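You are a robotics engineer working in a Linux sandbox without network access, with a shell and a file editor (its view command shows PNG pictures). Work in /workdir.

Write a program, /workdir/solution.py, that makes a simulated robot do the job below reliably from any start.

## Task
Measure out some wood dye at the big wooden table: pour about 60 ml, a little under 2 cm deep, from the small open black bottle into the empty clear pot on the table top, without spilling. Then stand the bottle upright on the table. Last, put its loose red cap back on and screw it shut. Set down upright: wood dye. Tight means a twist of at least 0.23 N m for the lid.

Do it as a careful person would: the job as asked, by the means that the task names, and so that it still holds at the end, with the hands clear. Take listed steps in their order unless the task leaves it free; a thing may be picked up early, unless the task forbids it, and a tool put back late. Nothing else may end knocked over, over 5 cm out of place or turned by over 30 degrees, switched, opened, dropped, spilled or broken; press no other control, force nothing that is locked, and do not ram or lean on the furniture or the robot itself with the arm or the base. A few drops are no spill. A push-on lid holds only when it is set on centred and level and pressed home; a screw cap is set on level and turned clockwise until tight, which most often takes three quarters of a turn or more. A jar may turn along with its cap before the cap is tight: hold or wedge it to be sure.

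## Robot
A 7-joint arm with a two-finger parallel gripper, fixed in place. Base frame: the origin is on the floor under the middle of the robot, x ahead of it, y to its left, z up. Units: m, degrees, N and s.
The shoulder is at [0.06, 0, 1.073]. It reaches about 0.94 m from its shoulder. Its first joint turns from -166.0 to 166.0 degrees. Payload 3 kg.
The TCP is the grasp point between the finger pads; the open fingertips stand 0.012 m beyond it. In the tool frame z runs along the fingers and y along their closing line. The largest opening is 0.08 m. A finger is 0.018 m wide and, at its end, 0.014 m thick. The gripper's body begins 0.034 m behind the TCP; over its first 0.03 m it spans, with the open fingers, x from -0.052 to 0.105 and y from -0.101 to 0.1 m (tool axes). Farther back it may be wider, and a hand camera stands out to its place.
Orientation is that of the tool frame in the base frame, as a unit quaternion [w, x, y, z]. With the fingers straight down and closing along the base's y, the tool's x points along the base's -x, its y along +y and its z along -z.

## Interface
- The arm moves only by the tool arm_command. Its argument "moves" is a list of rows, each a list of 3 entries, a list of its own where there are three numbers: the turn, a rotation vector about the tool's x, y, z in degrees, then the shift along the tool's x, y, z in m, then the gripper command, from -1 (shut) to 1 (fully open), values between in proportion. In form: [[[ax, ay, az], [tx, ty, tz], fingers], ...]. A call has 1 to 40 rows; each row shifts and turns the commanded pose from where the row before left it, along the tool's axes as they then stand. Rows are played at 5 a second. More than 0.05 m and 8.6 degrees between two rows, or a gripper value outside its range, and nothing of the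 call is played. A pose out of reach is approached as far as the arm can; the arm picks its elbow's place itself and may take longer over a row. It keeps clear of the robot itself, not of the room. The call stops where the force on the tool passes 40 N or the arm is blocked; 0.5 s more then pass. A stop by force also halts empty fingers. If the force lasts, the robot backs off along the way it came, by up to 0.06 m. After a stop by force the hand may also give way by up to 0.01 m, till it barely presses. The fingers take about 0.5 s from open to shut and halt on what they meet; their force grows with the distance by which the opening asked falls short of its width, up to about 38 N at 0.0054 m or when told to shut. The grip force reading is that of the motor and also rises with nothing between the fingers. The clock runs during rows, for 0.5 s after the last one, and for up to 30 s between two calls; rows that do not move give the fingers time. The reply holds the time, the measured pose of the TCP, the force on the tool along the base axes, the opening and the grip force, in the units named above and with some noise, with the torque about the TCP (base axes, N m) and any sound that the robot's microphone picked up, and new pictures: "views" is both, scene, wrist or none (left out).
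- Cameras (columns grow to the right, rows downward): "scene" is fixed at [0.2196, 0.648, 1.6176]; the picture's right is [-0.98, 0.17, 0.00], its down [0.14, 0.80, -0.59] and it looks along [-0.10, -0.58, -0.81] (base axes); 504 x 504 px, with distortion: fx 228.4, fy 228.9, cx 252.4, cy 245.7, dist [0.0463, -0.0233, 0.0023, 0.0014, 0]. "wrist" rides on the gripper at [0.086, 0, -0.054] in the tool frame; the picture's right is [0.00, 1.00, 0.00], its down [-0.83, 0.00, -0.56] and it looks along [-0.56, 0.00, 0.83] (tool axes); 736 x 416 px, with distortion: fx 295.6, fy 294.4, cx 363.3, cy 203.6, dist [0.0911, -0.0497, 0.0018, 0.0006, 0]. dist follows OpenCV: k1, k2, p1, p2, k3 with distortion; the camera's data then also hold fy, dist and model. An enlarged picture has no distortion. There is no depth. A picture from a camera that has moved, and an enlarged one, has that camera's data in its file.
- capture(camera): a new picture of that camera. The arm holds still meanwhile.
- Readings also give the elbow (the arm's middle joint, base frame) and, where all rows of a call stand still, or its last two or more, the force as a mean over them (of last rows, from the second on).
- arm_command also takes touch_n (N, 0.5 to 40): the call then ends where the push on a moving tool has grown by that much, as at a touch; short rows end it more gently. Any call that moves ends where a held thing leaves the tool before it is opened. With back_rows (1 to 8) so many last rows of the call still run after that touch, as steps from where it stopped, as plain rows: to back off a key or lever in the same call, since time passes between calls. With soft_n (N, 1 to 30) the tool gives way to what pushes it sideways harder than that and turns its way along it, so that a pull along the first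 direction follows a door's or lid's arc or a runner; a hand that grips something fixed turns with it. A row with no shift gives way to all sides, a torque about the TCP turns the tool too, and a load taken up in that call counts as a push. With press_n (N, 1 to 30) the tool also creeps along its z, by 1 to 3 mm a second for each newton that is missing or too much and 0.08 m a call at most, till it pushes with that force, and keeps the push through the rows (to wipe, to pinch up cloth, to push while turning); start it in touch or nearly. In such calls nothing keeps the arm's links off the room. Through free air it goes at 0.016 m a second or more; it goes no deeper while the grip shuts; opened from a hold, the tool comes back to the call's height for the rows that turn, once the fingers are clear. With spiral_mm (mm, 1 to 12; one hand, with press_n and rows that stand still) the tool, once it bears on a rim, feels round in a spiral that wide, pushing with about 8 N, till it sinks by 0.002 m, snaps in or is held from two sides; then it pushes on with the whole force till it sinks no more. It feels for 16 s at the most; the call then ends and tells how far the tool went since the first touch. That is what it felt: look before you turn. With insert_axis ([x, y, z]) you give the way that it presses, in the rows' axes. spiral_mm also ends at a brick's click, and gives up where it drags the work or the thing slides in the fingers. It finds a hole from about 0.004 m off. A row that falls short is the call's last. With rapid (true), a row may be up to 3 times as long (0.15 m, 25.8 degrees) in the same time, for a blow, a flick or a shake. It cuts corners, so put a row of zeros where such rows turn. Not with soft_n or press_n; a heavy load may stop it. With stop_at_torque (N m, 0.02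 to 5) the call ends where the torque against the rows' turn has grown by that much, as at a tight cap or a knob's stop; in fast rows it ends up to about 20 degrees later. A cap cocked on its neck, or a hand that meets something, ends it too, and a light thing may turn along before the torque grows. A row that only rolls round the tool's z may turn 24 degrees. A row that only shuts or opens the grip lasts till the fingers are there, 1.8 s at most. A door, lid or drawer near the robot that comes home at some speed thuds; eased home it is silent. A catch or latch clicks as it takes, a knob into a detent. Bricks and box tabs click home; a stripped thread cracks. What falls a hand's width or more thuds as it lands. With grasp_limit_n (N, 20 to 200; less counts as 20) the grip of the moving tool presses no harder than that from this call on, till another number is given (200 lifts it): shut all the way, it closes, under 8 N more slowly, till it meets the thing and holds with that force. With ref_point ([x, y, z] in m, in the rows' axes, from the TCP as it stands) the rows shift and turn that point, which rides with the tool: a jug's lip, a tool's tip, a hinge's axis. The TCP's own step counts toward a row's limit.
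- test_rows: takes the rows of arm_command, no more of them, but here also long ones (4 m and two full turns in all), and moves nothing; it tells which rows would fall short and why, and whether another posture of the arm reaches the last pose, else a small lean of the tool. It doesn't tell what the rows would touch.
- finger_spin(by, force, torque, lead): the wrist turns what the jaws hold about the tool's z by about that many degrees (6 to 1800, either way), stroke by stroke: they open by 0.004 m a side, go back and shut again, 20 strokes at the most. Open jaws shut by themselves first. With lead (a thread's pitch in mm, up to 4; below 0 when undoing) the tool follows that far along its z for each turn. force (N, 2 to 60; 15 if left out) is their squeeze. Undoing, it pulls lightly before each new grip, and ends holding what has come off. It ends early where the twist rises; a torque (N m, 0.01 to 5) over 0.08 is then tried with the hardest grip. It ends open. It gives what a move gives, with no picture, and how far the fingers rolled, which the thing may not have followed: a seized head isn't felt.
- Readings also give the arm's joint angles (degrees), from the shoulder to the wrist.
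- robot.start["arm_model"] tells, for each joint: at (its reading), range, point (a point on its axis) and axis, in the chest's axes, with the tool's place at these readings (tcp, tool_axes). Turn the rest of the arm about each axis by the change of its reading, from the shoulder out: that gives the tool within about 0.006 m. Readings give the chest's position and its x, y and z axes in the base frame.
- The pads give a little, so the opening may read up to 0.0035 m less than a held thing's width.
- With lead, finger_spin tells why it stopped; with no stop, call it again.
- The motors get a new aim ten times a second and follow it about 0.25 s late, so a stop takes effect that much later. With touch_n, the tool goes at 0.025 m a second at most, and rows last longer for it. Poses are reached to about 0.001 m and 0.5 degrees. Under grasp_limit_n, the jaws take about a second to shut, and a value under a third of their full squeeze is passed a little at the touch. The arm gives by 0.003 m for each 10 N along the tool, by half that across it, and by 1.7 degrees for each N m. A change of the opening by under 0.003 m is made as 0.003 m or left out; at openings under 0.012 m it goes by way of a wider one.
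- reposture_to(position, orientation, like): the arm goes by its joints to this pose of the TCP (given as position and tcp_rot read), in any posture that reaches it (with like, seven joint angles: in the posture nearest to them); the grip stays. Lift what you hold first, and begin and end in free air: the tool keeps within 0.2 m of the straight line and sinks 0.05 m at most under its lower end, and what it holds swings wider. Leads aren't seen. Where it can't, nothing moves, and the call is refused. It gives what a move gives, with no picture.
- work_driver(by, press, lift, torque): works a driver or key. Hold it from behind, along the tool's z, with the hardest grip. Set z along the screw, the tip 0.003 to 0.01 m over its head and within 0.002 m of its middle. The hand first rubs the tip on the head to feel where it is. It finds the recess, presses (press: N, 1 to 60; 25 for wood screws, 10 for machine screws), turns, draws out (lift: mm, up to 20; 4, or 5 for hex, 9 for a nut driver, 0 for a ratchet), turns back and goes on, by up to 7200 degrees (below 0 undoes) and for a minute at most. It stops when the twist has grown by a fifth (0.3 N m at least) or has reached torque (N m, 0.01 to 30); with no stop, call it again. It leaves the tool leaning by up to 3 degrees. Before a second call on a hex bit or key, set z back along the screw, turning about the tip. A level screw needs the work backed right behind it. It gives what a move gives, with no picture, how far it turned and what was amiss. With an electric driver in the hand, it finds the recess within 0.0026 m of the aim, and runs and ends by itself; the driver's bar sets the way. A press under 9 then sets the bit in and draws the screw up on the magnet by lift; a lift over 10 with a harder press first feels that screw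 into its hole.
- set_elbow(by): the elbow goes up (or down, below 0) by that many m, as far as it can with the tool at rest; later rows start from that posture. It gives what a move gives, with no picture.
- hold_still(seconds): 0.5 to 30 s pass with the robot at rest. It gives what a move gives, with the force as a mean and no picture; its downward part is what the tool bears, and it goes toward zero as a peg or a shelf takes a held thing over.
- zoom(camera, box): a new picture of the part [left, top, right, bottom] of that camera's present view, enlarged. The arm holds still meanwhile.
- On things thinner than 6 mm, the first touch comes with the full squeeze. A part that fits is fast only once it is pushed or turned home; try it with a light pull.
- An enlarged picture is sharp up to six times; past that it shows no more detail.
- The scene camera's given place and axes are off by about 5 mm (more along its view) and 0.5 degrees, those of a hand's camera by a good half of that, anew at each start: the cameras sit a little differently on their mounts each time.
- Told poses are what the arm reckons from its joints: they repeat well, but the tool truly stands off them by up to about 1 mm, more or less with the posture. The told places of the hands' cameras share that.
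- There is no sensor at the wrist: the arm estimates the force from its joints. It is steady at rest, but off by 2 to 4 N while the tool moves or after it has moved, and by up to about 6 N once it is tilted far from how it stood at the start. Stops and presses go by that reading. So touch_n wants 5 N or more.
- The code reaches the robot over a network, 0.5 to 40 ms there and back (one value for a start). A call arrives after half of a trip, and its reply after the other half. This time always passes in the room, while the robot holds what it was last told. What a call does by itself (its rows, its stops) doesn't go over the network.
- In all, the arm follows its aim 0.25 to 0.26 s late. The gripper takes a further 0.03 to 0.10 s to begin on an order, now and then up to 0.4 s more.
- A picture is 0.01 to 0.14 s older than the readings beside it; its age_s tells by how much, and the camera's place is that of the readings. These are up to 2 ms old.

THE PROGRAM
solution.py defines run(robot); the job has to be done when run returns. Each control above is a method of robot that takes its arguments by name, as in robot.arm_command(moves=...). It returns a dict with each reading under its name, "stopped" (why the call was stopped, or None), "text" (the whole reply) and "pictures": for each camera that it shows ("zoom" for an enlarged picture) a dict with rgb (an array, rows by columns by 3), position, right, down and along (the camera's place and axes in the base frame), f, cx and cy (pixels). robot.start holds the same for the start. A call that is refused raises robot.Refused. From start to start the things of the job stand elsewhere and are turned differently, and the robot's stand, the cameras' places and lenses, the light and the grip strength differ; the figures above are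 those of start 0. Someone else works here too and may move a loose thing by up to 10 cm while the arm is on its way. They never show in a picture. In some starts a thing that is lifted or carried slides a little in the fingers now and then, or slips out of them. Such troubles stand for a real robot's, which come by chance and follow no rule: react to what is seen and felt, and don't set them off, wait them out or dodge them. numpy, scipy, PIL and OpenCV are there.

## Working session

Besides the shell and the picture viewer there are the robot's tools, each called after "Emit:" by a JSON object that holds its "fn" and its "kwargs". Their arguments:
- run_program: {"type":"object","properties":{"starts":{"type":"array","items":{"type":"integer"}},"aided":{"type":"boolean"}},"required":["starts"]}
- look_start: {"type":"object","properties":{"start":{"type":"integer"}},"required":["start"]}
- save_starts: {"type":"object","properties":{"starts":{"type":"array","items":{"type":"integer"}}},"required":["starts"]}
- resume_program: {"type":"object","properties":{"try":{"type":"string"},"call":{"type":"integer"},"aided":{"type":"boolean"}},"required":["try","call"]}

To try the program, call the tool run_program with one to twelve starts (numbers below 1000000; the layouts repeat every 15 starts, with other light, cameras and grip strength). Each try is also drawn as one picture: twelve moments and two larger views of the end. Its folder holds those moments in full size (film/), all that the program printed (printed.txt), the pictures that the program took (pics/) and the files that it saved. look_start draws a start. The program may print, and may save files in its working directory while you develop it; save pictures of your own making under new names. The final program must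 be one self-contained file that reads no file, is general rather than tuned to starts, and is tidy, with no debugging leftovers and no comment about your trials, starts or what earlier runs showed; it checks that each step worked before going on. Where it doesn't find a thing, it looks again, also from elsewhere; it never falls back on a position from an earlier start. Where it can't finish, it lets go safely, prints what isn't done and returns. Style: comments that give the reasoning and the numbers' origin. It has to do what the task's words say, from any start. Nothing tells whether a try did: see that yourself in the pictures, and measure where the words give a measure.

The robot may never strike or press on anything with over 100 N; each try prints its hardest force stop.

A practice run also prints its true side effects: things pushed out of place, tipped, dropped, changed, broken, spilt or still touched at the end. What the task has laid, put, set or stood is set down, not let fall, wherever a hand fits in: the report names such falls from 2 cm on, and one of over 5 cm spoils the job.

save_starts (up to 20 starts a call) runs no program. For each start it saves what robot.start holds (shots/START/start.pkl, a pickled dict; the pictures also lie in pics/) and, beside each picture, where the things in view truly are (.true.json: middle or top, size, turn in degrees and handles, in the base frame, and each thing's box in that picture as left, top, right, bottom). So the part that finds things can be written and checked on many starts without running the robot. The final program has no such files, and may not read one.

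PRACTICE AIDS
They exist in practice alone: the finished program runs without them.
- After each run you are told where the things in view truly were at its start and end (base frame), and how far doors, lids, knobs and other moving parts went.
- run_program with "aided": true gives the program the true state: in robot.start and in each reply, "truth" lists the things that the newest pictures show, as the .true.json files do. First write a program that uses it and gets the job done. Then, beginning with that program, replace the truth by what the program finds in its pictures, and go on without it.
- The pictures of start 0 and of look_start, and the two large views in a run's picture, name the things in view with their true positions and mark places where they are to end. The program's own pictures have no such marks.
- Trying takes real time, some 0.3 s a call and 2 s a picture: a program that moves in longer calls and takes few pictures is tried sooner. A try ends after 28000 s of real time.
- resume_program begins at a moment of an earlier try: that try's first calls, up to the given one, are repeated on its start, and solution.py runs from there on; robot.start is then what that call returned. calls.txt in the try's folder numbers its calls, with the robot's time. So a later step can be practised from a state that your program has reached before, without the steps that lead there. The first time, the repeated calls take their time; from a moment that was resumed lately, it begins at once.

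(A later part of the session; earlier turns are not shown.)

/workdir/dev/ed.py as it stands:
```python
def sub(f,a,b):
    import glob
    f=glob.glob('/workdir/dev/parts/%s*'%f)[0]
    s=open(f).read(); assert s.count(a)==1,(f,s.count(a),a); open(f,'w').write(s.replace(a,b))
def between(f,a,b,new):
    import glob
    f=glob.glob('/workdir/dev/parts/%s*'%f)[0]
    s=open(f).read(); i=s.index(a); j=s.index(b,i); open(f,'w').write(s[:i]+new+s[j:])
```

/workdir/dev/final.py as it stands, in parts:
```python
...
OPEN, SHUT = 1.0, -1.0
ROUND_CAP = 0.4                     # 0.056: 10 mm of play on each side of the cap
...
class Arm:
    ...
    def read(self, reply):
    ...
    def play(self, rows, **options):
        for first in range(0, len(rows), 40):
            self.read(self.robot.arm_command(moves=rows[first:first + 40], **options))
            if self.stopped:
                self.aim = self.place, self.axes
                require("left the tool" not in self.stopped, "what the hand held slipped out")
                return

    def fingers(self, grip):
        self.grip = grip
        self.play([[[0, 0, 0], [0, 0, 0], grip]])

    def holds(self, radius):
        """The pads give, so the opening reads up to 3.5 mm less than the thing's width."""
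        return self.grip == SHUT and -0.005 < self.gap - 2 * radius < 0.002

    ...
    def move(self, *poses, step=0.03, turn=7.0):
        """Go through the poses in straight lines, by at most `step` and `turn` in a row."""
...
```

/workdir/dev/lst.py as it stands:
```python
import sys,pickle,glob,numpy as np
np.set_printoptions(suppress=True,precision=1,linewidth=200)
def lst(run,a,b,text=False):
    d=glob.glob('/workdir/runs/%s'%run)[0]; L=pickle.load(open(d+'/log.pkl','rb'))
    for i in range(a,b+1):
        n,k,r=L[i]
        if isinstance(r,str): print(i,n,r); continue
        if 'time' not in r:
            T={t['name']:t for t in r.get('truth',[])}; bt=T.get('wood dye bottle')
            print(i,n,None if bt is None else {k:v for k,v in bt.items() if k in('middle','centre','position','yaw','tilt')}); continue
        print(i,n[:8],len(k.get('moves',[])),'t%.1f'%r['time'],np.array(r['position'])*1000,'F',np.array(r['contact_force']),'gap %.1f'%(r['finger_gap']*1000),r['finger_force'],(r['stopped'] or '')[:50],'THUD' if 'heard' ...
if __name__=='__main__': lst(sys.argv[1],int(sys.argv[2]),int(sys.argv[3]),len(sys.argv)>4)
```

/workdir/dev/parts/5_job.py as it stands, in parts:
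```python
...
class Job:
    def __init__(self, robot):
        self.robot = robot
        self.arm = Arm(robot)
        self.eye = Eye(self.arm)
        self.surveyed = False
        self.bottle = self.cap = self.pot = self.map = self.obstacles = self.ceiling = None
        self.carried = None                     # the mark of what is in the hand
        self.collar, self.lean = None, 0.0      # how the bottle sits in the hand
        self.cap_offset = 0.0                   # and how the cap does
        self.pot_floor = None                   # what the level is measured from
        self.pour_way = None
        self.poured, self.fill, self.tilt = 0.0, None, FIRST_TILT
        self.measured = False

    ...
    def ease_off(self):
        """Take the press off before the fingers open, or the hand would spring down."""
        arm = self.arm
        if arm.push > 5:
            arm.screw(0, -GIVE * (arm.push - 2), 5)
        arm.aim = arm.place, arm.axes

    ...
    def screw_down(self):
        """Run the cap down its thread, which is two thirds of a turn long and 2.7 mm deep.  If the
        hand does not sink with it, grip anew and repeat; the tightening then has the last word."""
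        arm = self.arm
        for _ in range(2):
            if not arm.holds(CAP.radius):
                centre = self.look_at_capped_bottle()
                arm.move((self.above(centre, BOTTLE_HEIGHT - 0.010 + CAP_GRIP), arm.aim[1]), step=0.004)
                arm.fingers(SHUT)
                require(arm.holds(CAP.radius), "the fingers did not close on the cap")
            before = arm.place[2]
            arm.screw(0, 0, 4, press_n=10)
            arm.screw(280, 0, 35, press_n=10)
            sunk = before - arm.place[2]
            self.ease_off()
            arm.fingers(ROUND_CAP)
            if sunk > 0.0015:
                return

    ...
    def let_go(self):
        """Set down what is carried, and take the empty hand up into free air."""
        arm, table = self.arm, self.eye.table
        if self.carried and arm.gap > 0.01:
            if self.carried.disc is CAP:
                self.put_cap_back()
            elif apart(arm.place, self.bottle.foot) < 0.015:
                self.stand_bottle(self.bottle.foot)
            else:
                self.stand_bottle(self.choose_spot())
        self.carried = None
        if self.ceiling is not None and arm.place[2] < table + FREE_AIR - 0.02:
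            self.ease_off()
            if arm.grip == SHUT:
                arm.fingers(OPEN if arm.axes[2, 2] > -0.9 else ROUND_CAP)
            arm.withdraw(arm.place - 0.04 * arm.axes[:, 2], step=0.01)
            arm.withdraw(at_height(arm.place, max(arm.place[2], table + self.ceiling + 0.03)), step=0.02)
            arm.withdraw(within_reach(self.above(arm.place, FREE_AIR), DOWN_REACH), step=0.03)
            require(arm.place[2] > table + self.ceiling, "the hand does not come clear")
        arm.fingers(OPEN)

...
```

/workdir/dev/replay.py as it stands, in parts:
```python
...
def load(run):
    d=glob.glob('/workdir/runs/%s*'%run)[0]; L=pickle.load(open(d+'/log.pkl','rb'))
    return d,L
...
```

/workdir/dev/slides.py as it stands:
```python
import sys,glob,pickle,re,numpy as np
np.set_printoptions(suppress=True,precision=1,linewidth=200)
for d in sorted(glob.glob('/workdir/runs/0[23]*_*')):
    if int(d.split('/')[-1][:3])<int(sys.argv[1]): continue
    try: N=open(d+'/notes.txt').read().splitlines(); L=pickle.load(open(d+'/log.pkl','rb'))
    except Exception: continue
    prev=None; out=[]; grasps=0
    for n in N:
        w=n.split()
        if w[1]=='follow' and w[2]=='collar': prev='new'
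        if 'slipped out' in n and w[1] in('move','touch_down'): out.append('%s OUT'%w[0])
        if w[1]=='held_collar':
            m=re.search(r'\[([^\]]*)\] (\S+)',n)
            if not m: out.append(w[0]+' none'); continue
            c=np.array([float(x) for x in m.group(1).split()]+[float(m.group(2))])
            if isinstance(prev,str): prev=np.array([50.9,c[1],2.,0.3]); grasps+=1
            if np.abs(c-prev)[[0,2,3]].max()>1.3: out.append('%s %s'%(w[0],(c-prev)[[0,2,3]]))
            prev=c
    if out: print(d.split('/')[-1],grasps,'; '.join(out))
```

Emit:
{"fn": "run_program", "kwargs": {"starts": [120,130,131,132,133,134,135,136,137,138,139,140], "aided": true}}

```text
start 120: the program ran to its end; ended at 307 s after 223 calls; force stops 2, the hardest at 41 N; side effects: none; picture: runs/031_start120/film.png
truly, at the start (base frame, m): wood dye bottle middle [0.391, 0.459, 0.944], turned 32.0 degrees; odds pot middle [0.553, 0.246, 0.912], turned 152.0 degrees; main table top [0.861, 0.387, 0.87], turned -45.0 degrees; rag middle [0.249, 0.597, 0.872], its own corners [[0.2, 0.699, 0.871], [0.139, 0.611, 0.871], [0.302, 0.5, 0.871], [0.35, 0.593, 0.871]], 100% lying open
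truly, at the end (base frame, m): wood dye bottle middle [0.4, 0.465, 0.944], turned -123.0 degrees; odds pot middle [0.553, 0.246, 0.912], turned 152.0 degrees; main table top [0.861, 0.387, 0.87], turned -45.0 degrees; lid middle [0.4, 0.465, 1.014], turned 69.0 degrees; release spray can middle [0.544, 0.403, 0.945], turned -165.0 degrees; work cap middle [0.49, 0.77, 1.076]; rag middle [0.38, 0.664, 0.895], its own corners [[0.411, 0.63, 0.871], [0.279, 0.61, 0.878], [0.342, 0.598, 0.924], [0.504, 0.652, 0.876]], 16% lying open; rag middle [0.562, 0.573, 0.892], its own corners [[0.623, 0.518, 0.871], [0.5, 0.48, 0.871], [0.5, 0.577, 0.878], [0.649, 0.575, 0.877]], 23% lying open; rag middle [0.249, 0.597, 0.872], its own corners [[0.2, 0.699, 0.871], [0.139, 0.611, 0.871], [0.302, 0.5, 0.871], [0.35, 0.593, 0.871]], 100% lying open; bench vice jaw middle [0.453, 0.837, 1.006], slid to 0.0 (shut -0.014, open 0.036)
truly, parts that move: bench vice jaw slides from -14 (shut) to 36 (open) mm: 0 at the start, 0 to 0 on the way, 0 at the end; bench vice screw turns from -1260 (shut) to 3240 (open) degrees: 0 at the start, 0 to 0 on the way, 0 at the end
The pot holds 64 ml.
Done.

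start 130: the program ran to its end; ended at 305 s after 218 calls; force stops 2, the hardest at 43 N; side effects: none; picture: runs/031_start130/film.png
truly, at the start (base frame, m): wood dye bottle middle [0.475, 0.529, 0.944], turned 151.0 degrees; odds pot middle [0.696, 0.266, 0.912], turned -72.0 degrees; main table top [0.932, 0.458, 0.87], turned -45.0 degrees; lid middle [0.53, 0.431, 0.878], turned -135.0 degrees
truly, at the end (base frame, m): wood dye bottle middle [0.475, 0.532, 0.944], turned -48.0 degrees; odds pot middle [0.696, 0.266, 0.912], turned -72.0 degrees; main table top [0.932, 0.458, 0.87], turned -45.0 degrees; lid middle [0.475, 0.532, 1.014], turned 29.0 degrees; release spray can middle [0.615, 0.474, 0.945], turned -165.0 degrees; work cap middle [0.56, 0.841, 1.076]; rag middle [0.633, 0.644, 0.892], its own corners [[0.694, 0.589, 0.871], [0.57, 0.551, 0.871], [0.57, 0.648, 0.878], [0.719, 0.646, 0.877]], 23% lying open; rag middle [0.451, 0.734, 0.895], its own corners [[0.482, 0.701, 0.871], [0.349, 0.681, 0.878], [0.413, 0.668, 0.924], [0.574, 0.723, 0.876]], 16% lying open; rag middle [0.32, 0.668, 0.872], its own corners [[0.27, 0.77, 0.871], [0.209, 0.681, 0.871], [0.373, 0.571, 0.871], [0.421, 0.664, 0.871]], 100% lying open; bench vice jaw middle [0.524, 0.907, 1.006], slid to 0.0 (shut -0.014, open 0.036)
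truly, parts that move: bench vice jaw slides from -14 (shut) to 36 (open) mm: 0 at the start, 0 to 0 on the way, 0 at the end; bench vice screw turns from -1260 (shut) to 3240 (open) degrees: 0 at the start, 0 to 0 on the way, 0 at the end
The pot holds 60 ml.
Done.

start 131: the program ran to its end; ended at 295 s after 219 calls; force stops 2, the hardest at 40 N; side effects: none; picture: runs/031_start131/film.png
truly, at the start (base frame, m): wood dye bottle middle [0.442, 0.472, 0.944], turned -78.0 degrees; odds pot middle [0.616, 0.197, 0.912], turned -31.0 degrees; main table top [0.861, 0.387, 0.87], turned -45.0 degrees; release spray can middle [0.544, 0.403, 0.945], turned -165.0 degrees; lid middle [0.46, 0.361, 0.878], turned -135.0 degrees; rag middle [0.562, 0.573, 0.892], its own corners [[0.623, 0.518, 0.871], [0.5, 0.48, 0.871], [0.5, 0.577, 0.878], [0.649, 0.575, 0.877]], 23% lying open; work cap middle [0.49, 0.77, 1.076]; rag middle [0.38, 0.664, 0.895], its own corners [[0.411, 0.63, 0.871], [0.279, 0.61, 0.878], [0.342, 0.598, 0.924], [0.504, 0.652, 0.876]], 16% lying open; rag middle [0.249, 0.597, 0.872], its own corners [[0.2, 0.699, 0.871], [0.139, 0.611, 0.871], [0.302, 0.5, 0.871], [0.35, 0.593, 0.871]], 100% lying open
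truly, at the end (base frame, m): wood dye bottle middle [0.441, 0.48, 0.944], turned 146.0 degrees; odds pot middle [0.616, 0.197, 0.912], turned -31.0 degrees; main table top [0.861, 0.387, 0.87], turned -45.0 degrees; lid middle [0.441, 0.48, 1.014], turned 15.0 degrees; release spray can middle [0.544, 0.403, 0.945], turned -165.0 degrees; work cap middle [0.49, 0.77, 1.076]; rag middle [0.562, 0.573, 0.892], its own corners [[0.623, 0.518, 0.871], [0.5, 0.48, 0.871], [0.5, 0.577, 0.878], [0.649, 0.575, 0.877]], 23% lying open; rag middle [0.38, 0.664, 0.895], its own corners [[0.411, 0.63, 0.871], [0.279, 0.61, 0.878], [0.342, 0.598, 0.924], [0.504, 0.652, 0.876]], 16% lying open; rag middle [0.249, 0.597, 0.872], its own corners [[0.2, 0.699, 0.871], [0.139, 0.611, 0.871], [0.302, 0.5, 0.871], [0.35, 0.593, 0.871]], 100% lying open; bench vice jaw middle [0.453, 0.837, 1.006], slid to 0.0 (shut -0.014, open 0.036); round file middle [0.782, 0.499, 0.884], turned -50.0 degrees
truly, parts that move: bench vice jaw slides from -14 (shut) to 36 (open) mm: 0 at the start, 0 to 0 on the way, 0 at the end; bench vice screw turns from -1260 (shut) to 3240 (open) degrees: 0 at the start, 0 to 0 on the way, 0 at the end
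The pot holds 61 ml.
Done.

start 132: the program ran to its end; ended at 299 s after 226 calls; force stops 2, the hardest at 40 N; side effects: none; picture: runs/031_start132/film.png
truly, at the start (base frame, m): wood dye bottle middle [0.68, 0.092, 0.944], turned 169.0 degrees; odds pot middle [0.61, -0.162, 0.912], turned -113.0 degrees; main table top [0.932, -0.285, 0.87], turned -90.0 degrees; lid middle [0.63, -0.02, 0.878], turned -180.0 degrees; release spray can middle [0.72, -0.05, 0.945], turned 150.0 degrees
truly, at the end (base frame, m): wood dye bottle middle [0.68, 0.107, 0.944], turned 8.0 degrees; odds pot middle [0.61, -0.162, 0.912], turned -113.0 degrees; main table top [0.932, -0.285, 0.87], turned -90.0 degrees; lid middle [0.68, 0.107, 1.014], turned 27.0 degrees; release spray can middle [0.72, -0.05, 0.945], turned 150.0 degrees; work cap middle [0.941, 0.248, 1.076]; rag middle [0.788, 0.25, 0.895], its own corners [[0.786, 0.204, 0.871], [0.678, 0.285, 0.878], [0.715, 0.23, 0.924], [0.867, 0.155, 0.876]], 16% lying open; rag middle [0.853, 0.058, 0.892], its own corners [[0.857, -0.025, 0.871], [0.743, 0.036, 0.871], [0.811, 0.105, 0.878], [0.915, -0.002, 0.877]], 23% lying open; rag middle [0.649, 0.296, 0.872], its own corners [[0.685, 0.403, 0.871], [0.58, 0.384, 0.871], [0.617, 0.19, 0.871], [0.717, 0.222, 0.871]], 100% lying open; bench vice jaw middle [0.962, 0.321, 1.006], slid to 0.0 (shut -0.014, open 0.036)
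truly, parts that move: bench vice jaw slides from -14 (shut) to 36 (open) mm: 0 at the start, 0 to 0 on the way, 0 at the end; bench vice screw turns from -1260 (shut) to 3240 (open) degrees: 0 at the start, 0 to 0 on the way, 0 at the end
The pot holds 59 ml.
Done.

start 133: the program ran to its end; ended at 417 s after 323 calls; force stops 3, the hardest at 42 N; side effects: none; picture: runs/031_start133/film.png
truly, at the start (base frame, m): wood dye bottle middle [0.408, 0.412, 0.944], turned -3.0 degrees; odds pot middle [0.642, 0.178, 0.912], turned 38.0 degrees; main table top [0.896, 0.352, 0.87], turned -45.0 degrees; rag middle [0.285, 0.562, 0.872], its own corners [[0.235, 0.663, 0.871], [0.174, 0.575, 0.871], [0.338, 0.465, 0.871], [0.386, 0.558, 0.871]], 100% lying open
truly, at the end (base frame, m): wood dye bottle middle [0.399, 0.429, 0.944], turned 159.0 degrees; odds pot middle [0.642, 0.178, 0.912], turned 38.0 degrees; main table top [0.896, 0.352, 0.87], turned -45.0 degrees; lid middle [0.399, 0.429, 1.014], turned -8.0 degrees; release spray can middle [0.58, 0.368, 0.945], turned -165.0 degrees; work cap middle [0.525, 0.735, 1.076]; rag middle [0.416, 0.628, 0.895], its own corners [[0.447, 0.594, 0.871], [0.314, 0.575, 0.878], [0.378, 0.562, 0.924], [0.539, 0.617, 0.876]], 16% lying open; rag middle [0.285, 0.562, 0.872], its own corners [[0.235, 0.663, 0.871], [0.174, 0.575, 0.871], [0.338, 0.465, 0.871], [0.386, 0.558, 0.871]], 100% lying open; rag middle [0.597, 0.538, 0.892], its own corners [[0.659, 0.483, 0.871], [0.535, 0.444, 0.871], [0.535, 0.541, 0.878], [0.684, 0.54, 0.877]], 23% lying open; bench vice jaw middle [0.489, 0.801, 1.006], slid to 0.0 (shut -0.014, open 0.036)
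truly, parts that move: bench vice jaw slides from -14 (shut) to 36 (open) mm: 0 at the start, 0 to 0 on the way, 0 at the end
Setback: the bottle has slid in the fingers.
The pot holds 60 ml.
The cap stood on the rim.
Done.

start 134: the program ran to its end; ended at 380 s after 304 calls; force stops 2, the hardest at 40 N; side effects: none; picture: runs/031_start134/film.png
truly, at the start (base frame, m): wood dye bottle middle [0.486, 0.504, 0.944], turned -122.0 degrees; odds pot middle [0.66, 0.232, 0.912], turned -1.0 degrees; main table top [0.896, 0.423, 0.87], turned -45.0 degrees
truly, at the end (base frame, m): wood dye bottle middle [0.492, 0.498, 0.944], turned 84.0 degrees; odds pot middle [0.66, 0.232, 0.912], turned -1.0 degrees; main table top [0.896, 0.423, 0.87], turned -45.0 degrees; lid middle [0.492, 0.498, 1.014], turned -9.0 degrees; release spray can middle [0.58, 0.439, 0.945], turned -165.0 degrees; work cap middle [0.525, 0.805, 1.076]; rag middle [0.597, 0.609, 0.892], its own corners [[0.659, 0.553, 0.871], [0.535, 0.515, 0.871], [0.535, 0.612, 0.878], [0.684, 0.611, 0.877]], 23% lying open; rag middle [0.416, 0.699, 0.895], its own corners [[0.447, 0.665, 0.871], [0.314, 0.646, 0.878], [0.378, 0.633, 0.924], [0.539, 0.688, 0.876]], 16% lying open; rag middle [0.284, 0.633, 0.872], its own corners [[0.235, 0.734, 0.871], [0.174, 0.646, 0.871], [0.338, 0.535, 0.871], [0.386, 0.628, 0.871]], 100% lying open; bench vice jaw middle [0.488, 0.872, 1.006], slid to 0.0 (shut -0.014, open 0.036); round file middle [0.817, 0.534, 0.884], turned -50.0 degrees; sanding block middle [0.785, 0.417, 0.886], turned -40.0 degrees
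truly, parts that move: bench vice jaw slides from -14 (shut) to 36 (open) mm: 0 at the start, 0 to 0 on the way, 0 at the end; bench vice screw turns from -1260 (shut) to 3240 (open) degrees: 0 at the start, 0 to 0 on the way, 0 at the end
Setback: what the hand held slipped out.
The pot holds 62 ml.
Done.

start 135: the program ran to its end; ended at 354 s after 248 calls; force stops 3, the hardest at 42 N; side effects: none; picture: runs/031_start135/film.png
truly, at the start (base frame, m): wood dye bottle middle [0.391, 0.459, 0.944], turned 32.0 degrees; odds pot middle [0.553, 0.246, 0.912], turned 152.0 degrees; main table top [0.861, 0.387, 0.87], turned -45.0 degrees; release spray can middle [0.544, 0.403, 0.945], turned -165.0 degrees; lid middle [0.46, 0.361, 0.878], turned -135.0 degrees
truly, at the end (base frame, m): wood dye bottle middle [0.397, 0.47, 0.944], turned 179.0 degrees; odds pot middle [0.553, 0.246, 0.912], turned 152.0 degrees; main table top [0.861, 0.387, 0.87], turned -45.0 degrees; lid middle [0.397, 0.47, 1.014], turned 13.0 degrees; release spray can middle [0.544, 0.403, 0.945], turned -165.0 degrees; work cap middle [0.49, 0.77, 1.076]; rag middle [0.38, 0.664, 0.895], its own corners [[0.411, 0.63, 0.871], [0.279, 0.61, 0.878], [0.342, 0.598, 0.924], [0.504, 0.652, 0.876]], 16% lying open; rag middle [0.562, 0.573, 0.892], its own corners [[0.623, 0.518, 0.871], [0.5, 0.48, 0.871], [0.5, 0.577, 0.878], [0.649, 0.575, 0.877]], 23% lying open; rag middle [0.249, 0.597, 0.872], its own corners [[0.2, 0.699, 0.871], [0.139, 0.611, 0.871], [0.302, 0.5, 0.871], [0.35, 0.593, 0.871]], 100% lying open; bench vice jaw middle [0.453, 0.837, 1.006], slid to 0.0 (shut -0.014, open 0.036)
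truly, parts that move: bench vice jaw slides from -14 (shut) to 36 (open) mm: 0 at the start, 0 to 0 on the way, 0 at the end; bench vice screw turns from -1260 (shut) to 3240 (open) degrees: 0 at the start, 0 to 0 on the way, 0 at the end
The pot holds 62 ml.
The cap stood on the rim.
Done.

start 136: the program ran to its end; ended at 296 s after 219 calls; force stops 2, the hardest at 42 N; side effects: none; picture: runs/031_start136/film.png
truly, at the start (base frame, m): wood dye bottle middle [0.419, 0.495, 0.944], turned -177.0 degrees; odds pot middle [0.618, 0.26, 0.912], turned 33.0 degrees; main table top [0.861, 0.458, 0.87], turned -45.0 degrees
truly, at the end (base frame, m): wood dye bottle middle [0.392, 0.531, 0.944], turned 37.0 degrees; odds pot middle [0.618, 0.26, 0.912], turned 33.0 degrees; main table top [0.861, 0.458, 0.87], turned -45.0 degrees; lid middle [0.392, 0.531, 1.014], turned 81.0 degrees; release spray can middle [0.544, 0.474, 0.945], turned -165.0 degrees; work cap middle [0.489, 0.841, 1.076]; rag middle [0.38, 0.734, 0.895], its own corners [[0.411, 0.701, 0.871], [0.278, 0.681, 0.878], [0.342, 0.668, 0.924], [0.503, 0.723, 0.876]], 16% lying open; rag middle [0.562, 0.644, 0.892], its own corners [[0.623, 0.589, 0.871], [0.5, 0.551, 0.871], [0.5, 0.648, 0.878], [0.649, 0.646, 0.877]], 23% lying open; rag middle [0.249, 0.668, 0.872], its own corners [[0.199, 0.77, 0.871], [0.139, 0.681, 0.871], [0.302, 0.571, 0.871], [0.35, 0.664, 0.871]], 100% lying open; bench vice jaw middle [0.453, 0.907, 1.006], slid to 0.0 (shut -0.014, open 0.036)
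truly, parts that move: bench vice jaw slides from -14 (shut) to 36 (open) mm: 0 at the start, 0 to 0 on the way, 0 at the end
The pot holds 62 ml.
Done.

start 137: the program ran to its end; ended at 314 s after 223 calls; force stops 2, the hardest at 42 N; side effects: none; picture: runs/031_start137/film.png
truly, at the start (base frame, m): wood dye bottle middle [0.517, 0.538, 0.944], turned -65.0 degrees; odds pot middle [0.675, 0.302, 0.912], turned -172.0 degrees; main table top [0.932, 0.458, 0.87], turned -45.0 degrees; lid middle [0.53, 0.431, 0.878], turned -135.0 degrees
truly, at the end (base frame, m): wood dye bottle middle [0.518, 0.535, 0.944], turned 125.0 degrees; odds pot middle [0.675, 0.302, 0.912], turned -172.0 degrees; main table top [0.932, 0.458, 0.87], turned -45.0 degrees; lid middle [0.518, 0.535, 1.014], turned -18.0 degrees; release spray can middle [0.615, 0.474, 0.945], turned -165.0 degrees; work cap middle [0.56, 0.841, 1.076]; rag middle [0.633, 0.644, 0.892], its own corners [[0.694, 0.589, 0.871], [0.57, 0.551, 0.871], [0.57, 0.647, 0.878], [0.719, 0.646, 0.877]], 23% lying open; rag middle [0.451, 0.734, 0.895], its own corners [[0.482, 0.7, 0.871], [0.349, 0.681, 0.878], [0.413, 0.668, 0.924], [0.574, 0.723, 0.876]], 16% lying open; rag middle [0.32, 0.668, 0.872], its own corners [[0.27, 0.77, 0.871], [0.21, 0.681, 0.871], [0.373, 0.571, 0.871], [0.421, 0.664, 0.871]], 100% lying open; bench vice jaw middle [0.524, 0.907, 1.006], slid to 0.0 (shut -0.014, open 0.036); round file middle [0.852, 0.569, 0.884], turned -50.0 degrees; sanding block middle [0.82, 0.453, 0.886], turned -40.0 degrees
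truly, parts that move: bench vice jaw slides from -14 (shut) to 36 (open) mm: 0 at the start, 0 to 0 on the way, 0 at the end; bench vice screw turns from -1260 (shut) to 3240 (open) degrees: 0 at the start, 0 to 0 on the way, 0 at the end
The pot holds 64 ml.
Done.

start 138: the program ran to its end; ended at 402 s after 294 calls; force stops 2, the hardest at 43 N; side effects: none; picture: runs/031_start138/film.png
truly, at the start (base frame, m): wood dye bottle middle [0.458, 0.477, 0.944], turned -177.0 degrees; odds pot middle [0.61, 0.265, 0.912], turned -18.0 degrees; main table top [0.896, 0.422, 0.87], turned -45.0 degrees; release spray can middle [0.58, 0.438, 0.945], turned -165.0 degrees; lid middle [0.495, 0.396, 0.878], turned -135.0 degrees
truly, at the end (base frame, m): wood dye bottle middle [0.436, 0.485, 0.944], turned -9.0 degrees; odds pot middle [0.61, 0.265, 0.912], turned -18.0 degrees; main table top [0.896, 0.422, 0.87], turned -45.0 degrees; lid middle [0.436, 0.485, 1.014], turned 31.0 degrees; release spray can middle [0.58, 0.438, 0.945], turned -165.0 degrees; work cap middle [0.525, 0.805, 1.076]; rag middle [0.597, 0.608, 0.892], its own corners [[0.659, 0.553, 0.871], [0.535, 0.515, 0.871], [0.535, 0.612, 0.878], [0.684, 0.611, 0.877]], 23% lying open; rag middle [0.416, 0.699, 0.895], its own corners [[0.447, 0.665, 0.871], [0.314, 0.646, 0.878], [0.378, 0.633, 0.924], [0.539, 0.688, 0.876]], 16% lying open; rag middle [0.285, 0.633, 0.872], its own corners [[0.235, 0.734, 0.871], [0.174, 0.646, 0.871], [0.338, 0.535, 0.871], [0.386, 0.628, 0.871]], 100% lying open; bench vice jaw middle [0.489, 0.872, 1.006], slid to 0.0 (shut -0.014, open 0.036)
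truly, parts that move: bench vice jaw slides from -14 (shut) to 36 (open) mm: 0 at the start, 0 to 0 on the way, 0 at the end
The pot holds 59 ml.
Setback: the bottle is not where it was.
Done.

start 139: the program ran to its end; ended at 301 s after 236 calls; force stops 2, the hardest at 41 N; side effects: none; picture: runs/031_start139/film.png
truly, at the start (base frame, m): wood dye bottle middle [0.426, 0.376, 0.944], turned 113.0 degrees; odds pot middle [0.623, 0.202, 0.912], turned -12.0 degrees; main table top [0.896, 0.352, 0.87], turned -45.0 degrees; release spray can middle [0.58, 0.368, 0.945], turned -165.0 degrees; brass plate middle [0.757, 0.106, 0.873], turned -50.0 degrees; lid middle [0.495, 0.325, 0.878], turned -135.0 degrees
truly, at the end (base frame, m): wood dye bottle middle [0.416, 0.396, 0.944], turned -29.0 degrees; odds pot middle [0.623, 0.202, 0.912], turned -12.0 degrees; main table top [0.896, 0.352, 0.87], turned -45.0 degrees; lid middle [0.416, 0.396, 1.014], turned 59.0 degrees; release spray can middle [0.58, 0.368, 0.945], turned -165.0 degrees; work cap middle [0.525, 0.735, 1.076]; rag middle [0.416, 0.628, 0.895], its own corners [[0.447, 0.594, 0.871], [0.314, 0.575, 0.878], [0.378, 0.562, 0.924], [0.539, 0.617, 0.876]], 16% lying open; rag middle [0.597, 0.538, 0.892], its own corners [[0.659, 0.483, 0.871], [0.535, 0.444, 0.871], [0.535, 0.541, 0.878], [0.684, 0.54, 0.877]], 23% lying open; rag middle [0.285, 0.562, 0.872], its own corners [[0.235, 0.663, 0.871], [0.174, 0.575, 0.871], [0.338, 0.465, 0.871], [0.386, 0.558, 0.871]], 100% lying open
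truly, parts that move: bench vice jaw slides from -14 (shut) to 36 (open) mm: 0 at the start, 0 to 0 on the way, 0 at the end
The pot holds 63 ml.
Done.

start 140: the program ran to its end; ended at 379 s after 298 calls; force stops 2, the hardest at 42 N; side effects: none; picture: runs/031_start140/film.png
truly, at the start (base frame, m): wood dye bottle middle [0.434, 0.451, 0.944], turned 23.0 degrees; odds pot middle [0.616, 0.261, 0.912], turned -37.0 degrees; main table top [0.896, 0.422, 0.87], turned -45.0 degrees; lid middle [0.495, 0.396, 0.878], turned -135.0 degrees; release spray can middle [0.58, 0.438, 0.945], turned -165.0 degrees
truly, at the end (base frame, m): wood dye bottle middle [0.418, 0.489, 0.944], turned -129.0 degrees; odds pot middle [0.616, 0.261, 0.912], turned -37.0 degrees; lid middle [0.418, 0.489, 1.014], turned 69.0 degrees; release spray can middle [0.58, 0.438, 0.945], turned -165.0 degrees; work cap middle [0.525, 0.805, 1.076]; rag middle [0.416, 0.699, 0.895], its own corners [[0.447, 0.665, 0.871], [0.314, 0.646, 0.878], [0.378, 0.633, 0.924], [0.539, 0.688, 0.876]], 16% lying open; rag middle [0.597, 0.608, 0.892], its own corners [[0.659, 0.553, 0.871], [0.535, 0.515, 0.871], [0.535, 0.612, 0.878], [0.684, 0.611, 0.877]], 23% lying open; rag middle [0.285, 0.633, 0.872], its own corners [[0.235, 0.734, 0.871], [0.174, 0.646, 0.871], [0.338, 0.535, 0.871], [0.386, 0.628, 0.871]], 100% lying open; bench vice jaw middle [0.489, 0.872, 1.006], slid to 0.0 (shut -0.014, open 0.036)
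truly, parts that move: bench vice jaw slides from -14 (shut) to 36 (open) mm: 0 at the start, 0 to 0 on the way, 0 at the end
Setback: the bottle has slid in the fingers.
The pot holds 60 ml.
Done.
```

```bash
cd /workdir/dev; python3 ev.py 031; python3 slides.py 31; grep -B6 -A3 SETBACK ../runs/031_start138/notes.txt | cut -c1-160; grep -B3 -A1 SETBACK ../runs/031_start134/notes.txt | cut -c1-160; python3 lst.py 031_start134 58 63; grep -E "screw|look_at" ../runs/031_start133/notes.txt ../runs/031_start135/notes.txt -h | cut -c1-120
```

```text
031_start120 | ml 28.6@85.48/85.57 63.6@89.13/89.45 | rip 4.2 4.5 12.2 max 4.5 | seat 0.1529 | total [244, 256, 257] | twist 0.15 0.16
031_start130 | ml 23.7@84.33/84.29 60.1@88.25/88.07 | rip 2.2 2.6 8.5 max 2.6 | seat 0.1536 | total [245, 257, 258] | twist 0.17 0.16
031_start131 | ml 30.6@83.66/83.66 60.8@86.86/86.64 | rip 1.6 1.9 11.1 max 1.9 | seat 0.1537 | total [246, 257, 257] | twist 0.20 0.18
031_start132 | ml 19.6@83.73/83.75 58.7@88.09/87.89 | rip 3.3 3.5 6.0 max 3.5 | seat 0.153 | total [246, 257, 257] | twist 0.19 0.17
031_start133 | ml 51.6@85.92/85.84 60.1@86.98/86.88 | rip 4.4 4.9 15.2 max 4.9 | seat 0.1754 0.1583 | total [245, 256, 257, 257] | twist 0.16 0.16
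031_start134 | ml 33.4@87.23/87.17 61.5@90.34/90.39 | rip 2.2 6.0 9.9 max 6.0 | seat 0.1533 | total [245, 257, 258] | twist 0.15 0.14 | #62 move SETBACK what the hand held slipped out
031_start135 | ml 32.0@85.87/85.77 61.5@88.96/89.34 | rip 3.5 3.8 10.7 max 3.8 | seat 0.1756 0.1531 | total [244, 257, 257, 257] | twist 0.03 0.18 0.15
031_start136 | ml 27.9@84.24/84.18 62.2@87.7/87.73 | rip 2.0 4.3 12.3 max 4.6 | seat 0.1531 | total [245, 257, 258] | twist 0.19 0.17
031_start137 | ml 26.5@86.31/85.98 64.3@89.8/89.59 | rip 3.3 3.9 11.9 max 3.9 | seat 0.1528 | total [246, 259, 258] | twist 0.17 0.15
031_start138 | ml 16.2@83.98/83.85 58.7@88.56/88.53 | rip 2.2 2.9 6.7 max 2.9 | seat 0.158 | total [244, 257, 258] | twist 0.13 0.15 | #154 locate SETBACK the bottle is not where it was | #154 follow SETBACK the bottle is not where it was
031_start139 | ml 27.9@84.48/84.32 62.9@87.85/87.93 | rip 3.6 3.7 13.1 max 3.7 | seat 0.1529 | total [244, 257, 257] | twist 0.16 0.16
031_start140 | ml 26.5@84.1/83.88 60.1@87.52/87.27 | rip 2.7 4.1 10.2 max 4.1 | seat 0.1576 | total [245, 257, 257] | twist 0.19 0.16
031_start120 1 #64 [-0.2 -0.9  1.4]
031_start133 2 #60 [-11.7   0.8   0.2]
031_start134 2 #62 OUT; #217 [-8.5  1.2 -0.8]
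031_start138 2 #146 [-0.4  1.4 -0.5]
031_start140 2 #60 [-9.6  0.9 -0.5]
#142 liquid_depth 58.7
#142 pour_dye fill 129 slant -42
#142 choose_spot [458.7 476.7 869.7] from [458.7 476.7 869.7] -35 0.05 (-30, np.float64(0.0010446216716540405))
#146 held_collar [50.7  0.4  2.7] 0.1843
#149 touch_down False [453.6 476.  961.2] -0.7
#150 touch_down True [453.  476.1 949.9] 2.2
#154 locate SETBACK the bottle is not where it was
#154 follow SETBACK the bottle is not where it was
#161 find [ 449.8  463.7 1000.6]
#165 follow collar [ 449.4  463.7 1000.7] [-0.1  0. ] table 0.8698 [-2.3 -2.8 -0.2 -0.   3.   1.5]
#169 follow collar [ 449.4  463.7 1000.8] [0.  0.1] table 0.8699 [-2.3 -2.8 -0.2 -0.   3.   1.6]
#54 follow collar [ 485.2  504.6 1000.1] [ 0.  -0.1] table 0.8692 [-3.  -0.6 -4.2  1.4 -0.5 -1.1]
#57 follow collar [ 485.2  504.6 1000.1] [-0. -0.] table 0.8692 [-2.9 -0.7 -4.3  1.3 -0.6 -1.2]
#61 held_collar [50.7 -0.5  2.9] -0.5755
#62 move SETBACK what the hand held slipped out
#73 find None
58 arm_comm 1 t56.1 [483.4 503.1 948.9] F [-1.7 -4.3 -0.4] gap 58.7 37.0  
59 arm_comm 3 t57.2 [483.  503.5 961.2] F [-1.3 -4.4 -2.8] gap 58.7 36.2  
60 hold_sti 0 t58.2 [483.  503.5 961.2] F [-1.2 -4.6 -2.8] gap 58.7 35.6  
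61 zoom {'centre': [0.486, 0.504, 0.956], 'yaw': -121.0, 'tilt': 0}
62 arm_comm 9 t59.8 [ 483.4  503.4 1056.5] F [-1.1 -4.5 -0.8] gap 3.0 0.1 stopped in row 6: the held thing left the tool; th 
63 arm_comm 1 t60.9 [ 483.3  503.2 1056.3] F [ 0.  -4.1 -0.3] gap 79.8 0.1  
#280 screw 0 1029 9.1 -0.03 -194.3 
#281 screw 280 1026 10.4 -0.02 85.6 
#282 screw 0 1026 3.3 -0.1 85.6 
#288 look_at_capped_bottle [ 392.4  419.7 1011.3]
#292 screw 24 1034 27.6 0.17 -170.8 
#293 screw 20 1035 3.2 -0.04 -153.1 stopped in row 8: the force on
#297 look_at_capped_bottle [ 394.6  422.1 1011.3]
#301 screw 24 1034 31.7 0.21 -171.2 
#302 screw 20 1034 31.4 0.14 -150.9 
#304 screw 80 1035 2.5 -0.02 -117 stopped in row 19: the force o
#308 look_at_capped_bottle [ 397.2  425.1 1011.3]
#312 screw 24 1034 30.8 0.07 -171.3 
#313 screw 20 1034 34.3 0.19 -150.9 
#315 screw 80 1035 1.5 -0.03 -130.4 stopped in row 12: the force o
#319 look_at_capped_bottle [ 399.5  428.4 1011.3]
#201 screw 0 1022 9.7 -0.06 -194 
#202 screw 280 1019 8.9 -0.04 84.6 
#203 screw 0 1019 2.9 -0.16 84.8 
#209 look_at_capped_bottle [ 390.5  462.1 1009.6]
#213 screw 24 1033 29.8 -0.14 -170 
#214 screw 20 1033 35 0.01 -150.3 
#216 screw 80 1033 5.3 0.01 -127.1 stopped in row 13: the force o
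#217 screw 0 1034 0.3 0.04 -127 
#221 look_at_capped_bottle [ 392.3  464.3 1009.6]
#225 screw 24 1033 29.6 -0.13 -170.6 
#226 screw 20 1033 34.9 0.03 -150.9 
#228 screw 80 1033 3 -0.07 -129.8 stopped in row 12: the force o
#232 look_at_capped_bottle [ 394.2  466.8 1009.6]
#236 screw 24 1033 29.8 0.01 -170.4 
#237 screw 20 1033 35.7 -0.04 -150.4 
#239 screw 80 1033 5.8 -0.11 -131.3 stopped in row 11: the force o
#240 screw 0 1034 0.3 -0.07 -131.3 
#244 look_at_capped_bottle [ 397.   469.3 1009.6]
```

```bash
cd /workdir/dev; cat > /tmp/a.py <<'E'
import glob,pickle,numpy as np
from scipy.spatial.transform import Rotation as Ro
np.set_printoptions(suppress=True,precision=1,linewidth=200)
for d in sorted(glob.glob('/workdir/runs/03[01]_*')+glob.glob('/workdir/runs/029_*')):
    L=pickle.load(open(d+'/log.pkl','rb'))
    for i,(n,k,r) in enumerate(L):
        if n=='arm_command' and not isinstance(r,str) and k.get('touch_n')==6 and r['stopped'] and r['finger_gap']>0.05 and 'left' not in r['stopped']:
            w,x,y,z=r['tcp_rot']; A=Ro.from_quat([x,y,z,w]).as_matrix(); p=np.array(r['position'])
            def b(j):
                for t in L[j][2].get('truth',[]):
                    if t['name']=='wood dye bottle': return '%s t%s'%((np.array(t['centre'])-p)@A*1000,t.get('tilt'))
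            print(d[-12:],i,' | '.join(b(j) or '-' for j in (i-1,i,i+1,i+2)),'F',np.array(r['contact_force'])-L[i-1][2]['contact_force'],r['finger_force'])
E
python3 /tmp/a.py
```

```text
029_start118 200 [ 5.8 -0.2  2.6] t0 | [-7.2 -0.2  2.7] t0 | [-7.2 -0.2  2.7] t0 | [-7.2 -0.2  2.7] t0 F [-1.1 -0.4  1.8] 25.8
029_start119 215 [8.2 0.2 3.1] t0 | [-4.8 -0.1  2.1] t0 | [ -4.8 -10.3  -1.4] t0 | [ -4.8 -10.3  -1.4] t0 F [ 1.8 -0.5  1.1] 30.0
029_start120 76 [-9.4  1.5  3.2] t0 | [-15.4   1.6   3.2] t0 | [-15.4   1.2   2.2] t0 | [-15.4   1.2   2.2] t0 F [ 0.1 -1.1  2.3] 35.0
029_start120 159 [-12.2   1.5  -0.7] t1 | [-25.2   1.8   0.1] t1 | [-25.1  11.9  -1.4] t0 | [-25.1  12.5  -5.8] t0 F [-0.1 -0.4  1.4] 36.0
029_start120 241 [-7.2  1.5  4.9] t1 | [-18.1   1.5   6.2] t1 | [-18.    1.8   7.1] t0 | [-18.    1.8   7.1] t0 F [1.  0.7 0.9] 35.2
029_start120 495 [-2.4  2.   7.6] t0 | [-14.4   1.7   6.9] t0 | [-14.4   2.    7.8] t0 | [-14.4   2.    7.8] t0 F [-0.7  0.3 -0.2] 35.9
029_start121 75 [8.  0.4 2.2] t0 | [-6.   0.4  2.2] t0 | [-6.   0.4  2.2] t0 | [-6.   0.4  2.2] t0 F [0.5 0.6 3. ] 37.0
029_start121 278 [-3.4  0.4  3.4] t0 | [-14.4   0.4   3.4] t0 | [-14.4  10.    0.6] t0 | [-14.4  10.    0.6] t0 F [ 0.5 -0.6  1.5] 36.5
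029_start121 440 [-2.2  0.2  3.6] t0 | [-14.2   0.2   3.6] t0 | [-14.2   9.6   3. ] t0 | [-14.2   9.6   3. ] t0 F [ 0.6 -0.4  3.3] 35.4
029_start121 571 [6.7 0.8 0.2] t0 | [-6.3 -0.5 -0.1] t0 | [ -6.3 -10.4   0. ] t0 | [-6.3 -9.5 -0.4] t0 F [-0.4  0.   2.6] 33.5
029_start122 253 [3.  0.4 1.7] t0 | [-8.   0.6  2.8] t0 | [-8.   0.6  2.8] t0 | [-8.   0.6  2.8] t0 F [-0.1 -1.1  1.5] 24.5
029_start123 194 [7.1 1.2 2.5] t0 | [-4.9  1.   1.6] t0 | [-4.9  1.   1.6] t0 | [-4.9  1.   1.6] t0 F [ 0.4 -0.3  1.1] 44.5
029_start123 277 [5.8 0.8 2.7] t1 | [-5.1  0.8  2.9] t1 | [-5.2  0.5  1.9] t0 | [-5.2  0.5  1.9] t0 F [-0.1 -1.5  3.3] 45.2
029_start125 199 [ 6.7 -0.5  1.9] t0 | [-5.3 -0.5  1.9] t0 | [-5.3  0.4  1.7] t0 | [-5.3  0.4  1.7] t0 F [-0.2  0.   1.4] 30.4
029_start125 283 [7.4 0.4 3. ] t0 | [-5.6  0.   2. ] t0 | [-5.6  0.   2. ] t0 | [-5.6  0.   2. ] t0 F [-1.1  0.4  2.4] 31.0
030_start102 144 [6.1 0.6 0.2] t0 | [-5.9  0.6  0.2] t0 | [-5.9 10.7  1.6] t0 | [-5.9 10.7  1.6] t0 F [0.3 0.8 2.7] 35.3
030_start108 156 [3.6 0.9 3.1] t1 | [-6.4  0.9  3.1] t0 | [-6.4 -9.4 -0.1] t0 | [-6.4 -9.7 -1.1] t0 F [-0.2 -2.2  2.1] 32.4
030_start120 145 [8.5 0.9 2.3] t0 | [-5.5  1.8  2.1] t0 | [-5.5  1.8  2.1] t0 | [-5.5  1.8  2.1] t0 F [-1.3  0.8  1.3] 35.2
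030_start120 235 [2.4 1.9 3.7] t0 | [-8.6  1.6  2.8] t0 | [-8.6  1.6  2.8] t0 | [-8.6  1.6  2.8] t0 F [0.  0.2 1.2] 35.6
030_start121 150 [ 7.9 -0.1  1.5] t0 | [-5.1 -0.1  1.6] t0 | [-5.1 -0.1  1.6] t0 | [-5.1 -0.1  1.6] t0 F [ 0.4 -1.2  0.9] 36.9
030_start126 143 [5.8 0.3 1.6] t1 | [-5.2  0.3  1.8] t1 | [-5.2 -0.9  1.2] t0 | [-5.2 -0.9  1.2] t0 F [-0.1 -1.3  4.4] 28.0
030_start127 149 [ 4.3 -1.4  1.4] t1 | [-5.7 -1.4  1.5] t0 | [-5.7 -0.5  1.2] t0 | [-5.7 -0.5  1.2] t0 F [-0.4 -0.5  1.6] 28.2
030_start128 144 [7.5 0.6 2.3] t1 | [-6.5  0.3  1.6] t1 | [-6.5  0.3  1.6] t0 | [-6.5  0.3  1.6] t0 F [1.  1.1 1.7] 20.0
030_start129 144 [8.4 0.4 3. ] t0 | [-5.6  0.   2.1] t0 | [-5.6  0.   2.1] t0 | [-5.6  0.   2.1] t0 F [-0.9  0.1  3.1] 22.8
031_start120 156 [8.5 0.8 2.2] t1 | [-5.5  2.   3. ] t1 | [-5.5  1.7  2. ] t0 | [-5.5  1.7  2. ] t0 F [0.9 0.  3.4] 34.8
031_start130 150 [ 7.3 -0.4  0.1] t0 | [-3.7 -0.4  0.1] t0 | [-3.7 -0.4  0.1] t0 | [-3.7 -0.4  0.1] t0 F [0.3 1.  1.8] 37.9
031_start131 151 [6.9 0.1 1.4] t0 | [-6.1  0.1  1.4] t0 | [-6.1  0.1  1.4] t0 | [-6.1  0.1  1.4] t0 F [-0.8 -0.8  2.3] 41.2
031_start132 159 [7.7 0.2 1.6] t0 | [-5.3 -0.2  2.6] t0 | [-5.3 -0.2  2.6] t0 | [-5.3 -0.2  2.6] t0 F [-1.7  1.2  0.5] 35.3
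031_start133 65 [-7.1  0.4  1.1] t0 | [-18.1   0.4   1.1] t0 | [-18.1   0.4   1.1] t0 | [-18.1   0.4   1.1] t0 F [-0.2 -0.5  3.5] 20.9
031_start133 234 [6.7 1.3 0.1] t1 | [-6.3  0.3  0.6] t1 | [-6.3  1.3  0.3] t0 | [-6.3  1.3  0.3] t0 F [-1.   0.6  1.8] 20.7
031_start134 237 [-2.   1.   3.6] t0 | [-14.   -0.    3.8] t0 | [-14.   -0.    3.8] t0 | [-14.   -0.    3.8] t0 F [ 1.  -0.2  1.4] 34.0
031_start135 155 [ 7.8 -0.4  2.2] t1 | [-5.2  0.5  1.9] t1 | [-5.2  0.   1. ] t0 | [-5.2  0.   1. ] t0 F [ 1.3 -0.8  1.8] 38.5
031_start136 152 [5.5 0.4 2. ] t0 | [-6.5  0.4  2. ] t0 | [ -6.5 -10.2  -0.2] t0 | [-6.5 -9.6 -1.5] t0 F [-1.9 -0.5  2.4] 43.0
031_start137 156 [ 8.1 -0.   2.6] t0 | [-5.9 -0.   2.7] t0 | [-5.9 -0.   2.7] t0 | [-5.9 -0.   2.7] t0 F [-0.3  0.9 -0.1] 27.0
031_start138 150 [5.1 0.9 2.8] t0 | [-5.9  0.6  1.9] t0 | [-5.9 10.2 -0.7] t0 | [-6.  11.6 -7.3] t0 F [-1.7  0.7  2.9] 38.2
031_start138 227 [5.6 0.2 2.4] t0 | [-6.4  0.2  2.4] t0 | [-6.4  0.2  2.4] t0 | [-6.4  0.2  2.4] t0 F [-0.3 -0.2  1.3] 37.7
031_start139 168 [ 6.4 -0.1  2.1] t0 | [-5.6 -0.4  1.1] t0 | [-5.6 -0.4  1.1] t0 | [-5.6 -0.4  1.1] t0 F [-1.9  0.9  1.7] 42.1
031_start140 68 [-2.8  0.1  2.5] t2 | [-15.8   0.    2.4] t1 | [-16.8   2.2   2.8] t0 | [-16.8   2.2   2.8] t0 F [-0.4 -0.6  1.8] 28.7
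031_start140 231 [ 4.3 -0.7  1. ] t0 | [-6.7 -0.4  1.9] t0 | [ -6.7 -11.1  -2.1] t0 | [ -6.7 -10.5  -3.3] t0 F [ 0.1 -1.3  1.8] 29.4
```

```bash
cd /workdir; sed -n 148,153p runs/031_start138/calls.txt | cut -c1-150; cat > solution.py <<'E'
import numpy as np
def where(r):
    return [(t['centre'],t.get('tilt')) for t in r.get('truth',[]) if t['name']=='wood dye bottle'], r['finger_gap'], r['finger_force'], r['contact_force']
def run(robot):
    print(where(robot.start))
    for g in (0.42,0.5,0.58,0.66,0.8,1.0):
        print(g,where(robot.arm_command(moves=[[[0,0,0],[0,0,0],g]])))
    print(where(robot.arm_command(moves=[[[0,0,0],[0,0,-0.012],1.0]]*5)))
E
```

```text
148 192.6 s arm_command
149 194.3 s arm_command
150 197.8 s arm_command
151 198.8 s arm_command
152 200.1 s arm_command
153 201.2 s hold_still
```

Emit:
{"fn": "resume_program", "kwargs": {"try": "031_start138", "call": 150, "aided": true}}

```text
start 138: the program ran to its end; ended at 206 s after 7 calls; force stops 0; side effects: none; picture: runs/032_start138/film.png
truly, at the start (base frame, m): wood dye bottle middle [0.458, 0.477, 0.944], turned -177.0 degrees; odds pot middle [0.61, 0.265, 0.912], turned -18.0 degrees; main table top [0.896, 0.422, 0.87], turned -45.0 degrees; release spray can middle [0.58, 0.438, 0.945], turned -165.0 degrees; lid middle [0.495, 0.396, 0.878], turned -135.0 degrees
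truly, at the end (base frame, m): wood dye bottle middle [0.455, 0.476, 0.944], turned -179.0 degrees; odds pot middle [0.61, 0.265, 0.912], turned -18.0 degrees; main table top [0.896, 0.422, 0.87], turned -45.0 degrees; lid middle [0.495, 0.396, 0.878], turned -135.0 degrees; release spray can middle [0.58, 0.438, 0.945], turned -165.0 degrees; rag middle [0.285, 0.633, 0.872], its own corners [[0.235, 0.734, 0.871], [0.174, 0.646, 0.871], [0.338, 0.535, 0.871], [0.386, 0.628, 0.871]], 100% lying open; rag middle [0.416, 0.699, 0.895], its own corners [[0.447, 0.665, 0.871], [0.314, 0.646, 0.878], [0.378, 0.633, 0.924], [0.539, 0.688, 0.876]], 16% lying open; rag middle [0.597, 0.608, 0.892], its own corners [[0.659, 0.553, 0.871], [0.535, 0.515, 0.871], [0.535, 0.612, 0.878], [0.684, 0.611, 0.877]], 23% lying open; work cap middle [0.525, 0.805, 1.076]; rusty steel bar middle [0.75, 0.311, 0.876], turned -65.0 degrees; sanding block middle [0.785, 0.417, 0.886], turned -40.0 degrees; round file middle [0.817, 0.534, 0.884], turned -50.0 degrees; bench vice jaw middle [0.489, 0.872, 1.006], slid to 0.0 (shut -0.014, open 0.036)
truly, parts that move: bench vice jaw slides from -14 (shut) to 36 (open) mm: 0 at the start, 0 to 0 on the way, 0 at the end
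([([0.455, 0.476, 0.944], 0)], 0.0573, 37.8, [-1.3, 0.3, 2.2])
0.42 ([([0.455, 0.476, 0.944], 0)], 0.0577, 20.0, [-1.2, 0.2, 1.9])
0.5 ([([0.455, 0.476, 0.944], 0)], 0.0597, 0.1, [-1.2, 0.4, 1.9])
0.58 ([([0.455, 0.476, 0.944], 0)], 0.0636, 0.1, [-1.2, 0.2, 1.9])
0.66 ([([0.455, 0.476, 0.944], 0)], 0.0667, 0.1, [-1.1, 0.3, 1.8])
0.8 ([([0.455, 0.476, 0.944], 0)], 0.0718, 0.0, [-1.2, 0.3, 1.9])
1.0 ([([0.455, 0.476, 0.944], 0)], 0.0796, 0.1, [-1.2, 0.3, 1.9])
([([0.455, 0.476, 0.944], 0)], 0.0796, 0.1, [0.1, 0.4, -0.7])
```

```bash
cd /workdir/dev; cat > /tmp/e.py <<'E'
exec(open('/workdir/dev/ed.py').read())
sub('2','''    def holds(self, radius):''','''    def release(self, grip):
        """Open by 3 mm steps at first: jaws that snap open from a squeeze flick a light thing aside."""
        self.grip = grip
        steps = np.clip(self.gap / 0.04 - 1 + np.array([0, 0.08, 0.16, 2]), SHUT, grip)
        self.play([[[0, 0, 0], [0, 0, 0], step] for step in steps.tolist()])

    def holds(self, radius):''')
sub('5','''        self.carried = None
        arm.fingers(OPEN)
        arm.move(''','''        self.carried = None
        arm.release(OPEN)
        arm.move(''')
sub('5','''            self.ease_off()
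            arm.fingers(ROUND_CAP)''','''            self.ease_off()
            arm.release(ROUND_CAP)''')
sub('5','arm.fingers(OPEN if arm.axes','arm.release(OPEN if arm.axes')
E
python3 /tmp/e.py; cat > ../solution.py <<'E'
import numpy as np
def where(r):
    return [(t['centre'],t.get('tilt')) for t in r.get('truth',[]) if t['name']=='wood dye bottle'], r['finger_gap'], r['time']
def run(robot):
    print(where(robot.start))
    steps = np.clip(robot.start['finger_gap'] / 0.04 - 1 + np.array([0, 0.08, 0.16, 2]), -1, 1)
    print(where(robot.arm_command(moves=[[[0,0,0],[0,0,0],g] for g in steps.tolist()])))
    print(where(robot.arm_command(moves=[[[0,0,0],[0,0,-0.012],1.0]]*5)))
E
```

```text
(no output)
```

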